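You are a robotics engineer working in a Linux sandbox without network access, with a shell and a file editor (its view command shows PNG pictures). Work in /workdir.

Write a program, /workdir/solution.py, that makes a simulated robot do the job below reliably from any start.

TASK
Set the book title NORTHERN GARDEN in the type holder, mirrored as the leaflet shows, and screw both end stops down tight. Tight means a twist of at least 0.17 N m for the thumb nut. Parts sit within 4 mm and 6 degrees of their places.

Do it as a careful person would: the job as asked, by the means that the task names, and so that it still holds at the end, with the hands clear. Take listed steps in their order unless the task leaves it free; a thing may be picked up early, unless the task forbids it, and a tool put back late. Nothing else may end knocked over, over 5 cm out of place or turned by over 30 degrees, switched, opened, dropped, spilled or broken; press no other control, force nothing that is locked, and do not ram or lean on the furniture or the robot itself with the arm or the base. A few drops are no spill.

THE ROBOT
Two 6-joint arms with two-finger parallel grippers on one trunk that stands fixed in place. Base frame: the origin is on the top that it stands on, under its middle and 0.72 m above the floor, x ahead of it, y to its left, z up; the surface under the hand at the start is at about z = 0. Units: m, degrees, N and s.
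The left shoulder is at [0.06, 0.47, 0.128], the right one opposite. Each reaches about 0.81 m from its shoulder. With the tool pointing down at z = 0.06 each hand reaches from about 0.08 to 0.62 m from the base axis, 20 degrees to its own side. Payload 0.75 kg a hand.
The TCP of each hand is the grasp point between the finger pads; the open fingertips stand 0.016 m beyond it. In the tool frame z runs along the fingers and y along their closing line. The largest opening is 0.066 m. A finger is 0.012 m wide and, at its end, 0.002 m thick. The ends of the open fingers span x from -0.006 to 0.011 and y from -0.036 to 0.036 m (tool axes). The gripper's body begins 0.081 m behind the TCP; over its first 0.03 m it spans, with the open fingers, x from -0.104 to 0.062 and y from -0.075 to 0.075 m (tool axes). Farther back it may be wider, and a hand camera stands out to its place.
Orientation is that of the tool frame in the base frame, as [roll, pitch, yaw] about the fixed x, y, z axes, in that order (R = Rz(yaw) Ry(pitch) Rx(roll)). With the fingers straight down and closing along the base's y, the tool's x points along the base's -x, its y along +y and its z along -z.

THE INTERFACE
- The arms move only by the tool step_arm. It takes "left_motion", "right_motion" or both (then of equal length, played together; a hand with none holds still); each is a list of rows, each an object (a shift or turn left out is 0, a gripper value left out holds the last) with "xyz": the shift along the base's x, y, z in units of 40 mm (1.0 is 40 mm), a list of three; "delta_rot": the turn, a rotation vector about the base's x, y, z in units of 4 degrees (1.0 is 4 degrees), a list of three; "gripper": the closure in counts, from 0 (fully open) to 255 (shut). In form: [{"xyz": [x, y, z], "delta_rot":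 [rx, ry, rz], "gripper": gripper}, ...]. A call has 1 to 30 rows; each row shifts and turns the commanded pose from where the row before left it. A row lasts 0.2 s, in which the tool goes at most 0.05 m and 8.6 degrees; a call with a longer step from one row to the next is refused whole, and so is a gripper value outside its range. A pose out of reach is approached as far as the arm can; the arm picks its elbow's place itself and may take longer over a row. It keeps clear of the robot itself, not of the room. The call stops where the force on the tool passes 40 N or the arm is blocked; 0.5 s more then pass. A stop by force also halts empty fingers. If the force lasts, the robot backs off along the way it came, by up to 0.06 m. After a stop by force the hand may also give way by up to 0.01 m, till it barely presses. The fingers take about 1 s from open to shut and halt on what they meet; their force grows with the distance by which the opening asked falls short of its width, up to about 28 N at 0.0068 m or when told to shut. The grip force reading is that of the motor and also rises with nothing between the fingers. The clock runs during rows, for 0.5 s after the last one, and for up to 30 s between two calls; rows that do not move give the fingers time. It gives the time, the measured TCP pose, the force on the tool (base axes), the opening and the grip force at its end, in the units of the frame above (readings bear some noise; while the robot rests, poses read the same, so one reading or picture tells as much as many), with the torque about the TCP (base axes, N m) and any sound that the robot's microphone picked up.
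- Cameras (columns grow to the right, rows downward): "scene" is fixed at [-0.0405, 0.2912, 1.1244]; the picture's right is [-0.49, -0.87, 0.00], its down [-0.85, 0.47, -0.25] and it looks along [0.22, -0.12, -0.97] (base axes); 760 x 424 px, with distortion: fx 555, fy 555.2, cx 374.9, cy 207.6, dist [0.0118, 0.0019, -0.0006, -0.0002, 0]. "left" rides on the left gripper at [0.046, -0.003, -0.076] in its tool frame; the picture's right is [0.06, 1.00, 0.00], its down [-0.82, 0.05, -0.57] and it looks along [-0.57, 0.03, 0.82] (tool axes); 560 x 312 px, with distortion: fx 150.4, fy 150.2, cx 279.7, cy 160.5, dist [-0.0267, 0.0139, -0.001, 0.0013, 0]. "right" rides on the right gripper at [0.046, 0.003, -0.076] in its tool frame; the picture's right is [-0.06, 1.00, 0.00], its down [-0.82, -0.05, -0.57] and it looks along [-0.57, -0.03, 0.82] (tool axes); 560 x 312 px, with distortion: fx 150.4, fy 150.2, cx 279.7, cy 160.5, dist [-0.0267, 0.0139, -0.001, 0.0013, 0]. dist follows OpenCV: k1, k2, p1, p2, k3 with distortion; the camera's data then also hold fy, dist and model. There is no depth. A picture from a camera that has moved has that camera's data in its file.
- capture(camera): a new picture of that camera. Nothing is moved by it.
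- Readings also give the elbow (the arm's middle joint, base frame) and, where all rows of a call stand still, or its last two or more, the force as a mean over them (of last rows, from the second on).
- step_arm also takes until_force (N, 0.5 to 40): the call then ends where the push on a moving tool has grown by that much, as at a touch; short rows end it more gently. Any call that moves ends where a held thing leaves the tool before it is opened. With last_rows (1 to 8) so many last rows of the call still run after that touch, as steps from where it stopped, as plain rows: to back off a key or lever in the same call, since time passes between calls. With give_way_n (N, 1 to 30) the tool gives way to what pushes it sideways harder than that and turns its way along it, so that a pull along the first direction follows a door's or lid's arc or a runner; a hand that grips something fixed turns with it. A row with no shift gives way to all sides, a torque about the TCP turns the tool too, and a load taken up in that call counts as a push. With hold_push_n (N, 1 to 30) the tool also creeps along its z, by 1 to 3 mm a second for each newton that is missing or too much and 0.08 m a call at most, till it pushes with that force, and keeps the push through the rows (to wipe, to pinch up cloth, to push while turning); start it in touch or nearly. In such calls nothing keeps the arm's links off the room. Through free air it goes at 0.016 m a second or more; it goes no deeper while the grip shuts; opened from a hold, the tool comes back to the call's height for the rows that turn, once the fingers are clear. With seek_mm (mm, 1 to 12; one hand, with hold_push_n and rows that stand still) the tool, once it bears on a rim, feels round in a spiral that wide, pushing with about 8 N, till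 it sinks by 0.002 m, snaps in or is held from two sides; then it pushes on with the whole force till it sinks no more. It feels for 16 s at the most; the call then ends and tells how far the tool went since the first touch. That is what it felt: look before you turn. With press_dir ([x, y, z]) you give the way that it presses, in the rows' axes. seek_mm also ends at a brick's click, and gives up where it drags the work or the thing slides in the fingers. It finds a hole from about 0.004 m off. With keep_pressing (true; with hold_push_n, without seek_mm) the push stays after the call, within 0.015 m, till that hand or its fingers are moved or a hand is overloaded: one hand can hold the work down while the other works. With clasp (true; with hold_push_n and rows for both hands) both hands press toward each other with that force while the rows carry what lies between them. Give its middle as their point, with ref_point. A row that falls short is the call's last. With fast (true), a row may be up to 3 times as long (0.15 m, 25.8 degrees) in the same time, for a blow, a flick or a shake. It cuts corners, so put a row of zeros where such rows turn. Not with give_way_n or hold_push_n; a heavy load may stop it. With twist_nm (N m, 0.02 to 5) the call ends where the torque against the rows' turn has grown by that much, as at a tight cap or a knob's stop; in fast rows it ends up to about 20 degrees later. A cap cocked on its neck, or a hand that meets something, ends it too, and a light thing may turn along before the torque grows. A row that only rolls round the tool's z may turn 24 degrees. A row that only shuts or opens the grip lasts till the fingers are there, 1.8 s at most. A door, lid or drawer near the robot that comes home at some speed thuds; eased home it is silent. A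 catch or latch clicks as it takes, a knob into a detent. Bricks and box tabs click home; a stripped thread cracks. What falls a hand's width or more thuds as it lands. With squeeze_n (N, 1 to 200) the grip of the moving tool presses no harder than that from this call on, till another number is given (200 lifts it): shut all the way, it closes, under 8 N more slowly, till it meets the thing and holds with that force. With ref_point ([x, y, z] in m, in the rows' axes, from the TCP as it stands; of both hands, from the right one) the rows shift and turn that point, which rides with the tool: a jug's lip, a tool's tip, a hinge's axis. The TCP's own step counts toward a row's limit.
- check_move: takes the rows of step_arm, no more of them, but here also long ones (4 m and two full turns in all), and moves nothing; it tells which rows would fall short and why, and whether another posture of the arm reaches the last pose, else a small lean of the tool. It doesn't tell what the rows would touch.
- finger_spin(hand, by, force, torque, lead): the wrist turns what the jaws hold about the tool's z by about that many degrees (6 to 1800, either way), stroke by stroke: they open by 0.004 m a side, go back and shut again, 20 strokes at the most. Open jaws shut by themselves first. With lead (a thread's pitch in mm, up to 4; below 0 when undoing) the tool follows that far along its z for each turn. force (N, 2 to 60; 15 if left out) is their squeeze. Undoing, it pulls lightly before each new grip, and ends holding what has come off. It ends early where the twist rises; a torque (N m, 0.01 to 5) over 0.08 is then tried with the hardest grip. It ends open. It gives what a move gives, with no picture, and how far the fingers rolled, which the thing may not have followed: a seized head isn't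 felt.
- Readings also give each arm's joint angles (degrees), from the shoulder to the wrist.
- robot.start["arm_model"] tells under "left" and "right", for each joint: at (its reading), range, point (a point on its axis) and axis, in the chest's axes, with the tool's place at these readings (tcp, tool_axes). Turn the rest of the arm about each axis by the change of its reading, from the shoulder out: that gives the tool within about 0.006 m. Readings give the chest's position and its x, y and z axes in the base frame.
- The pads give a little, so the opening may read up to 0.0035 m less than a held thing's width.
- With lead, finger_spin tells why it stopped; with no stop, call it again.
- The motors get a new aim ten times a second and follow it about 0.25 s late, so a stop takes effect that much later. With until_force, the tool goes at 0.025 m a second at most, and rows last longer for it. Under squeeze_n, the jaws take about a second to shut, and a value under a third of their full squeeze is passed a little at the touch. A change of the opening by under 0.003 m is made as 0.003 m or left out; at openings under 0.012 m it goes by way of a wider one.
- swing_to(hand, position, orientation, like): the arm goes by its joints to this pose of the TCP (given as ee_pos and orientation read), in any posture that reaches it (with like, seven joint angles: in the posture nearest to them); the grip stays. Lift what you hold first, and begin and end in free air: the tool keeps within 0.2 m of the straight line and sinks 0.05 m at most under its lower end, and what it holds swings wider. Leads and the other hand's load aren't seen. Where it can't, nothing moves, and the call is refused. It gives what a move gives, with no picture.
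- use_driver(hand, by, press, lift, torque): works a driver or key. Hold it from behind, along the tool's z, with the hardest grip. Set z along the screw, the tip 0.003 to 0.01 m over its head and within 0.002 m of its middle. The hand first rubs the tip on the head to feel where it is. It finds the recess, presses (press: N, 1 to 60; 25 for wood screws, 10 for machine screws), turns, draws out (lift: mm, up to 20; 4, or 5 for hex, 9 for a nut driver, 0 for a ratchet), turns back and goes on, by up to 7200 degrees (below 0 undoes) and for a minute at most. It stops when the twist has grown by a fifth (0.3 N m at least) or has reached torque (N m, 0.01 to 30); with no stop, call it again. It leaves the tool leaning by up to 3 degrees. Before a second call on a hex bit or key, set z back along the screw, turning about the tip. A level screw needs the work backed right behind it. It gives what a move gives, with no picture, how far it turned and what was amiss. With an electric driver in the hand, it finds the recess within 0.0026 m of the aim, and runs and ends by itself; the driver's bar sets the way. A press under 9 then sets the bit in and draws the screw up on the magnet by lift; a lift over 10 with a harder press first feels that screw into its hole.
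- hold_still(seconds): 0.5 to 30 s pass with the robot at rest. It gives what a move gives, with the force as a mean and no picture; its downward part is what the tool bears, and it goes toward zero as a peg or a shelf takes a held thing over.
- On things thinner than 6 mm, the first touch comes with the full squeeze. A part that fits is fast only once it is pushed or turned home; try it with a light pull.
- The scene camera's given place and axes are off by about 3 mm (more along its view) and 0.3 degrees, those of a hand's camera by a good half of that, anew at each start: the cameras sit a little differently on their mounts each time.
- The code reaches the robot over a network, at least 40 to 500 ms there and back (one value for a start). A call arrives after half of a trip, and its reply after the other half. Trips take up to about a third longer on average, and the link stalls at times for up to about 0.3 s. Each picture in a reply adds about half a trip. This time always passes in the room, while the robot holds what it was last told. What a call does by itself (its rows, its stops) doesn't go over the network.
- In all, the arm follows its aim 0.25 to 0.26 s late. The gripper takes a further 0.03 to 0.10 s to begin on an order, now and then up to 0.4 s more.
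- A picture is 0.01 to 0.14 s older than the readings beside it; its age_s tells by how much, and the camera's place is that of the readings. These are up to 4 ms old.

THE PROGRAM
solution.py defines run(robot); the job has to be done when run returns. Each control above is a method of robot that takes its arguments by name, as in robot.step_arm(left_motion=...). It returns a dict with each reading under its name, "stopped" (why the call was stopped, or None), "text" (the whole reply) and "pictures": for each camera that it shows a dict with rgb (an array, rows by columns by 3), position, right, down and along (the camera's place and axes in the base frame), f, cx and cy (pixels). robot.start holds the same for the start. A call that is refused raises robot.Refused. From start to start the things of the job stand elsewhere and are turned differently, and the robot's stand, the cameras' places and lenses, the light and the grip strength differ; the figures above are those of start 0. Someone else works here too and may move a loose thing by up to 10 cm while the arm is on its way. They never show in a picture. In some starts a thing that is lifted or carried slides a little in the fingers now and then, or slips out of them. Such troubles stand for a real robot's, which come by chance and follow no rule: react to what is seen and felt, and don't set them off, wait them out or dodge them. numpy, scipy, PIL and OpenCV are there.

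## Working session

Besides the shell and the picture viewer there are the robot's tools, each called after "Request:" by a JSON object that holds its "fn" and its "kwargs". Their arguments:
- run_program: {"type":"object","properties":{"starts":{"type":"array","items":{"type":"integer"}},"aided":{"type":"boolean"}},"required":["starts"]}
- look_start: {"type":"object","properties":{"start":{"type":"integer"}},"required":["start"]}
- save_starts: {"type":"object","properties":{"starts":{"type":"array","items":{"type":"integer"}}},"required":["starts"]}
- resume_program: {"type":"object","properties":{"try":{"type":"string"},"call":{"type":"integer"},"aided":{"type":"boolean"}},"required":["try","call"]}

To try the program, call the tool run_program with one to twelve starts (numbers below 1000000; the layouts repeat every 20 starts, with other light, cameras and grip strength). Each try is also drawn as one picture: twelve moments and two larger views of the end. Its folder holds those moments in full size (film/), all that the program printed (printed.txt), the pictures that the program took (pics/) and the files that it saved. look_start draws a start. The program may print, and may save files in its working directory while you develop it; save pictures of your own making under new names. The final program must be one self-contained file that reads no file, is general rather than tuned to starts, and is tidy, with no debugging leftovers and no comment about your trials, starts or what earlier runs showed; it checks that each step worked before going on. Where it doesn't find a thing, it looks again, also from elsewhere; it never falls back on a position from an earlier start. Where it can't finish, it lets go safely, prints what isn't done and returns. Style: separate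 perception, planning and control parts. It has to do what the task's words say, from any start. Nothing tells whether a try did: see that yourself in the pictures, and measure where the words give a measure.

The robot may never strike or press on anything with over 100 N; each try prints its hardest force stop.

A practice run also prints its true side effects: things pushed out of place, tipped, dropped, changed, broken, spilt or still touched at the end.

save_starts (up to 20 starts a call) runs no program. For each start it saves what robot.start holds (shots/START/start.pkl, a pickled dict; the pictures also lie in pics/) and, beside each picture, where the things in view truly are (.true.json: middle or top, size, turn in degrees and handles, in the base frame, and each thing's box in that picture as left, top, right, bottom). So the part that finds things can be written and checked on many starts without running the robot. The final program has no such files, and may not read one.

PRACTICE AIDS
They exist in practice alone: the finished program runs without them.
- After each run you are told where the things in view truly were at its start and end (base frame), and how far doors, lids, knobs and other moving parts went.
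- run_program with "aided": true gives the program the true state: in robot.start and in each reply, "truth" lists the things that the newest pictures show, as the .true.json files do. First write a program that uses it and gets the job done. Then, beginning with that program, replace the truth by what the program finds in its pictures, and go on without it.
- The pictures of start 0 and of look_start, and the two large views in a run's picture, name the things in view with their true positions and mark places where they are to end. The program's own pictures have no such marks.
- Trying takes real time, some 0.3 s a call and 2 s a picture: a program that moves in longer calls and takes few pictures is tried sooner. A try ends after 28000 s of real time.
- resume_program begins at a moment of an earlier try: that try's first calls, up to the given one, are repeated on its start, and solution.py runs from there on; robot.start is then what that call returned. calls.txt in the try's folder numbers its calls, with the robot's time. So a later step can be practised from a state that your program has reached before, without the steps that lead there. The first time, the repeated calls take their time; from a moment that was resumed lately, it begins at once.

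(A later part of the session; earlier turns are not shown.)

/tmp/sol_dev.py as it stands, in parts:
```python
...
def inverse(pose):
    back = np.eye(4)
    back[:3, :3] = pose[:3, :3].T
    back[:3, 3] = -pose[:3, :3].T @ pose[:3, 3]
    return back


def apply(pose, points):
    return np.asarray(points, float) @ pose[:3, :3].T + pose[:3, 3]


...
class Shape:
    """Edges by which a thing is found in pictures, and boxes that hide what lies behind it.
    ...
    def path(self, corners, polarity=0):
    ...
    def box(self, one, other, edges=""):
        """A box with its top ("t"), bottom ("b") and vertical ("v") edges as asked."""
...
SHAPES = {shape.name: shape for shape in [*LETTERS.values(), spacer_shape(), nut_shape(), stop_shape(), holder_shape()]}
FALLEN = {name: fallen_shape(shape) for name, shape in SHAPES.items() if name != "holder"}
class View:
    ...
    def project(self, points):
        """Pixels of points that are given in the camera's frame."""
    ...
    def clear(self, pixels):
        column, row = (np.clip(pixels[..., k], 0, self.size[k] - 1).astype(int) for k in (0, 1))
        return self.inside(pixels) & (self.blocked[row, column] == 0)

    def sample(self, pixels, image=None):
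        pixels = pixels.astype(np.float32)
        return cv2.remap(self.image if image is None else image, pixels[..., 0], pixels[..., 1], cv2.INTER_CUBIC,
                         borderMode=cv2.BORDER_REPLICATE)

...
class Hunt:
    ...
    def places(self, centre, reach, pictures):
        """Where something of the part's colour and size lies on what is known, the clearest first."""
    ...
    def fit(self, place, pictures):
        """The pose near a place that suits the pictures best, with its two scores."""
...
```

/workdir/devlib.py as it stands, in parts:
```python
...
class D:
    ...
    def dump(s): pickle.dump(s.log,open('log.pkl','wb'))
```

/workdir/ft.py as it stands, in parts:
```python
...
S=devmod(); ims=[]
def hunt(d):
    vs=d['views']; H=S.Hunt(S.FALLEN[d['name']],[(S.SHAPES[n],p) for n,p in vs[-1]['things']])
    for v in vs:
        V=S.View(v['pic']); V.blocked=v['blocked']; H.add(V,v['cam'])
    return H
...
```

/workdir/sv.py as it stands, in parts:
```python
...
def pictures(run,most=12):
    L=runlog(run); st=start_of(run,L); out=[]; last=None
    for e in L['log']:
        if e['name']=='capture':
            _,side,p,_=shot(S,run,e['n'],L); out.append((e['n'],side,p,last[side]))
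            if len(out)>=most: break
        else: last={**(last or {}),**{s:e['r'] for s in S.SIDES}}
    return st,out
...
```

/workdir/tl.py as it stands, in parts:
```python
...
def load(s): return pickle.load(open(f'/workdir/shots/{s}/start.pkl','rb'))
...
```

View /workdir/v/a.png

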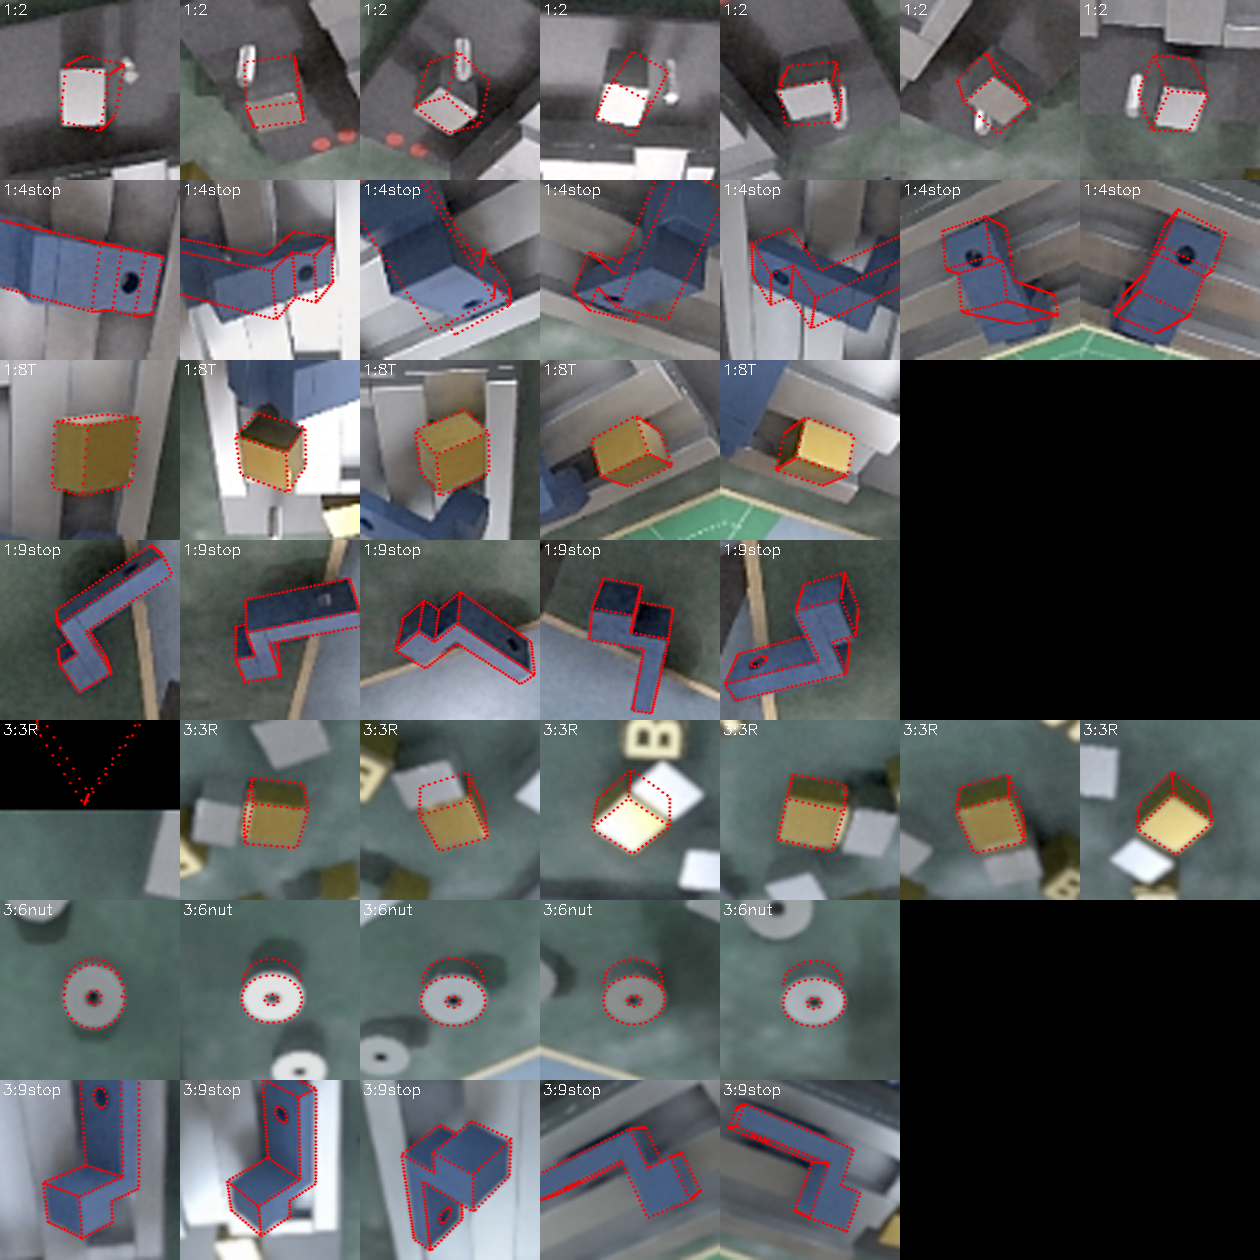

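```bash
cd /workdir; cat > /tmp/g1.py <<'E'
import sys; sys.path.insert(0,'/workdir')
from ft import *
import itertools
res=[]
for s in sys.argv[1:]:
    D=pickle.load(open(f'drops_020_start{s}.pkl','rb'))
    for k,d in D.items():
        if d['name'] not in S.LETTERS or len(d['views'])<3: continue
        up_=S.SHAPES[d['name']]; sh=S.FALLEN[d['name']]
        new=S.Shape(sh.name,23,2.5); new.upright=up_; new.box((-10.5,-up_.width/2,0),(10.5,up_.width/2,20.5),'tbv'); new.body=sh.body*[1,1,20.5/22]; new.middle=new.body.mean(0); S.FALLEN[d['name']]=new
        H=hunt(d); off=[p for n,p in d['views'][-1]['things'] if n=='holder'][0][:3,3]-(220,15,8); off[2]=0
        c=H.places(d['place']+off,40,H.pictures[1:])
        if not len(c): continue
        c=c[np.linalg.norm((c-d['place']-off)[:,:2],axis=1).argmin()]
        pose,e,col=H.fit(c,H.pictures); tr=min(d['true'],key=lambda t:np.linalg.norm(np.array(t[0])*1000-d['place']))
        res.append((s,k,pose,tr)); print(s,k,f'{e:.2f}',end='; ')
pickle.dump(res,open(f'/tmp/g1_{sys.argv[1]}.pkl','wb'))
E
export OMP_NUM_THREADS=1 OPENBLAS_NUM_THREADS=1; (python3 /tmp/g1.py 1 2 3 & python3 /tmp/g1.py 4 5 6; wait)
cat > /tmp/g2.py <<'E'
import sys; sys.path.insert(0,'/workdir')
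from ft import *
res=pickle.load(open('/tmp/g1_1.pkl','rb'))+pickle.load(open('/tmp/g1_4.pkl','rb')); last=None
for s,k,pose,tr in res:
    if s!=last: D=pickle.load(open(f'drops_020_start{s}.pkl','rb')); last=s
    d=D[k]; H=hunt(d); L=S.SHAPES[d['name']]; mid=np.array([0,0,10.25])
    fine=np.zeros((120,120),np.float32); cv2.fillPoly(fine,[np.round((l+15)*4*16).astype(np.int32) for l in L.loops],1.0,shift=4); fine=cv2.GaussianBlur(fine,(0,0),4)
    g=np.array([(x,y,22.5) for x in np.arange(-9,9.1,1) for y in np.arange(-L.width/2+1.5,L.width/2-1.4,1)]); m=fine[((g[:,1]+15)*4).astype(int),((g[:,0]+15)*4).astype(int)]; m-=m.mean(); m/=m.std()
    out={}
    for Q in S.QUARTER_TURNS:
        T=np.eye(4); T[:3,:3]=Q; T[:3,3]=mid-Q@mid; P=pose@T; cs=[];ws=[];ts=[]
        for V,back,tint in H.pictures:
            eye=S.inverse(back@P)[:3,3]-(0,0,22); cos=eye[2]/np.linalg.norm(eye)
            if cos<.3: continue
            best=-1
            px=V.project(S.apply(back@P,g))
            if not V.clear(px).all(): continue
            sh=np.array([(a,b) for a in(-1,0,1) for b in (-1,0,1)])
            val=V.sample(px[None]+sh[:,None]).mean(axis=2); val=val-val.mean(1,keepdims=True)
            cs.append((val@m/len(m)/np.maximum(val.std(1),15)).max()); ws.append(cos**2); ts.append(V.sample(px[None],tint).mean())
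        key=tuple(Q[:,2].astype(int)); c=np.dot(cs,ws)/(sum(ws)+.1) if cs else -1
        if c>=out.get(key,(-2,))[0]: out[key]=(c,np.dot(ts,ws)/(sum(ws)+1e-9) if cs else 0,P[2,2],np.degrees(np.arctan2(P[1,2],P[0,2])),abs(Q[1,1]))
    o=sorted(out.values(),reverse=True)
    print(s,k,d['name'],tr[1:3],' | '.join(f'{c:.2f} t{t:.1f} z{z:.1f} {a:.0f} {int(y)}' for c,t,z,a,y in o[:3]))
E
python3 /tmp/g2.py
```

```text
4 0 0.66; 4 1 0.66; 4 3 0.65; 4 7 0.66; 4 8 0.65; 4 10 0.63; 4 11 0.69; 5 0 0.68; 5 1 0.62; 5 3 0.66; 5 5 0.66; 5 7 0.50; 5 8 0.67; 6 0 0.67; 6 1 0.64; 6 3 0.66; 6 5 0.60; 6 7 0.67; 6 8 0.65; 6 10 0.68; 6 11 0.68; 1 0 0.65; 1 1 0.68; 1 3 0.68; 1 5 0.69; 1 7 0.66; 1 8 0.65; 1 10 0.69; 1 11 0.70; 2 0 0.66; 2 1 0.68; 2 3 0.60; 2 5 0.63; 2 7 0.69; 2 8 0.67; 2 10 0.64; 2 11 0.70; 3 0 0.62; 3 1 0.63; 3 3 0.60; 3 5 0.66; 3 7 0.62; 3 8 0.63; 3 10 0.62; 3 11 0.65; 1 0 N (-77.0, 0) 0.89 t-0.1 z1.0 -110 1 | 0.14 t0.2 z-0.0 -76 0 | 0.13 t0.6 z0.0 14 1
1 1 E (-154.0, 90) 0.59 t0.0 z0.0 -64 1 | 0.19 t0.6 z1.0 144 0 | 0.12 t0.8 z-0.0 116 0
1 3 R (103.0, 180) 0.37 t0.8 z1.0 -79 0 | 0.19 t0.6 z-0.0 -168 0 | 0.11 t0.4 z-0.1 -78 0
1 5 O (-151.0, 90) 0.61 t-0.0 z0.0 17 1 | 0.20 t0.8 z1.0 -106 0 | 0.04 t0.4 z0.1 107 1
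1 7 G (9.0, 180) 0.24 t0.6 z1.0 -80 0 | 0.15 t0.6 z0.0 -173 0 | 0.08 t0.4 z0.1 97 0
1 8 T (-180.0, 117) 0.35 t0.8 z-0.0 -90 1 | 0.35 t0.5 z0.9 -177 0 | 0.16 t0.8 z0.5 -1 1
1 10 D (-114.0, 90) 0.41 t0.7 z0.0 155 1 | 0.33 t0.8 z1.0 -68 0 | 0.19 t0.7 z-0.0 -25 0
1 11 A (67.0, 90) 0.70 t-0.1 z0.0 -90 1 | 0.27 t0.8 z1.0 31 0 | 0.01 t0.9 z-0.0 90 1
2 0 N (89.0, 0) 0.89 t-0.1 z1.0 141 1 | 0.31 t0.3 z0.0 -92 0 | 0.03 t0.2 z-0.0 178 0
2 1 E (145.0, 180) 0.31 t-0.1 z0.0 -34 0 | 0.16 t0.6 z0.0 56 0 | 0.16 t0.7 z1.0 173 1
2 3 R (-128.0, 0) 0.88 t-0.1 z1.0 -25 1 | 0.16 t-0.6 z-0.0 55 0 | 0.08 t0.5 z-0.0 -35 1
2 5 O (-85.0, 0) 0.33 t-0.2 z0.9 -174 1 | 0.11 t0.5 z0.4 5 0 | 0.07 t-0.4 z-0.0 -85 0
2 7 G (-28.0, 90) 0.52 t0.1 z0.0 71 1 | 0.22 t0.7 z1.0 -116 0 | 0.13 t0.4 z-0.0 161 0
2 8 T (-165.0, 90) 0.39 t0.6 z1.0 -149 0 | 0.35 t-0.1 z-0.1 -165 0 | 0.21 t-0.4 z0.0 105 0
2 10 D (-142.0, 180) 0.33 t0.6 z1.0 -59 0 | 0.28 t0.6 z-0.0 -143 0 | 0.16 t0.5 z0.0 127 1
2 11 A (64.0, 90) 0.71 t-0.2 z0.0 -94 1 | 0.22 t0.7 z1.0 174 0 | 0.05 t0.9 z-0.0 86 0
3 0 N (75.0, 90) 0.37 t-0.1 z0.0 157 1 | 0.19 t0.7 z1.0 -87 0 | 0.17 t0.0 z-0.1 -113 1
3 1 E (-16.0, 90) 0.44 t-0.3 z0.0 75 1 | 0.28 t-0.2 z0.0 -15 0 | 0.23 t-0.3 z-0.0 165 0
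3 3 R (-161.0, 90) 0.38 t-0.5 z0.0 54 0 | 0.24 t0.5 z1.0 -56 0 | 0.10 t0.1 z0.0 144 1
3 5 O (10.0, 90) 0.77 t-0.4 z0.0 -81 0 | 0.23 t0.6 z1.0 41 0 | 0.02 t-0.2 z-0.0 99 1
3 7 G (-9.0, 180) 0.32 t-0.6 z0.0 83 0 | 0.24 t0.4 z1.0 -122 0 | 0.13 t0.1 z-0.0 -97 1
3 8 T (-73.0, 90) 0.31 t0.3 z0.1 103 0 | 0.20 t0.2 z0.0 13 0 | 0.16 t0.2 z-0.1 -77 0
3 10 D (164.0, 90) 0.61 t-0.2 z0.1 75 0 | 0.29 t0.5 z1.0 -118 0 | 0.22 t0.6 z-0.1 -105 1
3 11 A (-9.0, 90) 0.75 t-0.5 z0.0 -94 1 | 0.23 t0.6 z1.0 149 0 | 0.02 t0.7 z-0.0 86 0
4 0 N (33.0, 90) 0.42 t0.5 z0.0 127 1 | 0.31 t0.7 z1.0 -47 0 | 0.16 t0.4 z0.0 -143 0
4 1 E (-114.0, 0) 0.33 t-0.0 z0.1 86 1 | 0.29 t-0.2 z-0.1 -94 0 | 0.28 t0.6 z0.1 177 1
4 3 R (-12.0, 90) 0.45 t0.4 z0.0 91 1 | 0.30 t0.7 z1.0 -144 0 | 0.24 t0.5 z-0.0 -179 1
4 7 G (-125.0, 90) 0.47 t0.3 z0.1 74 1 | 0.20 t0.8 z1.0 -89 0 | -0.02 t0.4 z-0.0 -16 0
4 8 T (-87.0, 90) 0.45 t-0.1 z0.1 84 0 | 0.28 t0.4 z-0.0 -6 0 | 0.18 t0.8 z1.0 -72 0
4 10 D (-123.0, 0) 0.87 t-0.1 z1.0 157 1 | 0.20 t0.6 z0.1 -30 0 | 0.14 t0.2 z0.0 60 0
4 11 A (-110.0, 90) 0.72 t0.2 z0.0 -97 1 | 0.26 t0.8 z1.0 131 0 | -0.01 t0.9 z-0.0 83 0
5 0 N (-29.0, 90) 0.65 t-0.1 z-0.0 -114 1 | 0.20 t0.4 z0.0 156 1 | 0.15 t0.8 z1.0 -103 0
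5 1 E (11.0, 90) 0.19 t0.0 z-0.0 -69 1 | 0.17 t0.1 z-0.0 21 1 | 0.06 t0.7 z1.0 -31 0
5 3 R (-6.0, 90) 0.15 t0.7 z1.0 -42 0 | 0.10 t0.6 z0.1 117 0 | 0.05 t0.3 z-0.1 -63 1
5 5 O (-4.0, 90) 0.74 t-0.2 z-0.0 -94 1 | 0.16 t0.6 z0.7 -4 1 | 0.05 t0.5 z0.7 177 0
5 7 G (-44.0, 90) 0.11 t0.8 z1.0 91 1 | 0.10 t0.2 z0.3 -90 0 | 0.02 t0.5 z0.0 -0 0
5 8 T (-86.0, 90) 0.43 t-0.2 z0.1 89 0 | 0.31 t0.3 z-0.0 -1 0 | 0.14 t0.7 z1.0 -72 0
6 0 N (-20.0, 90) 0.60 t-0.2 z-0.0 -66 1 | 0.18 t0.8 z1.0 -132 0 | 0.10 t0.6 z0.0 114 1
6 1 E (-127.0, 90) 0.61 t-0.1 z-0.0 -10 1 | 0.17 t0.9 z-0.0 80 1 | 0.08 t0.6 z1.0 59 0
6 3 R (-30.0, 90) 0.56 t-0.0 z0.0 47 1 | 0.16 t0.6 z1.0 -72 0 | 0.13 t0.6 z0.1 137 1
6 5 O (-81.0, 0) 0.88 t-0.1 z1.0 33 1 | 0.14 t0.2 z0.0 -80 0 | 0.12 t0.3 z-0.0 100 0
6 7 G (-174.0, 90) 0.51 t0.1 z0.0 92 1 | 0.20 t0.8 z1.0 -111 0 | 0.04 t0.4 z0.0 2 0
6 8 T (-92.0, 90) 0.32 t-0.3 z0.1 97 1 | 0.30 t0.3 z-0.0 7 0 | 0.23 t0.4 z0.0 -173 0
6 10 D (-44.0, 90) 0.60 t0.1 z0.0 80 1 | 0.25 t0.5 z0.0 170 1 | 0.22 t0.7 z1.0 -88 0
6 11 A (-26.0, 90) 0.76 t-0.2 z0.1 -95 1 | 0.27 t0.7 z1.0 123 0 | 0.04 t0.7 z-0.1 85 0
```

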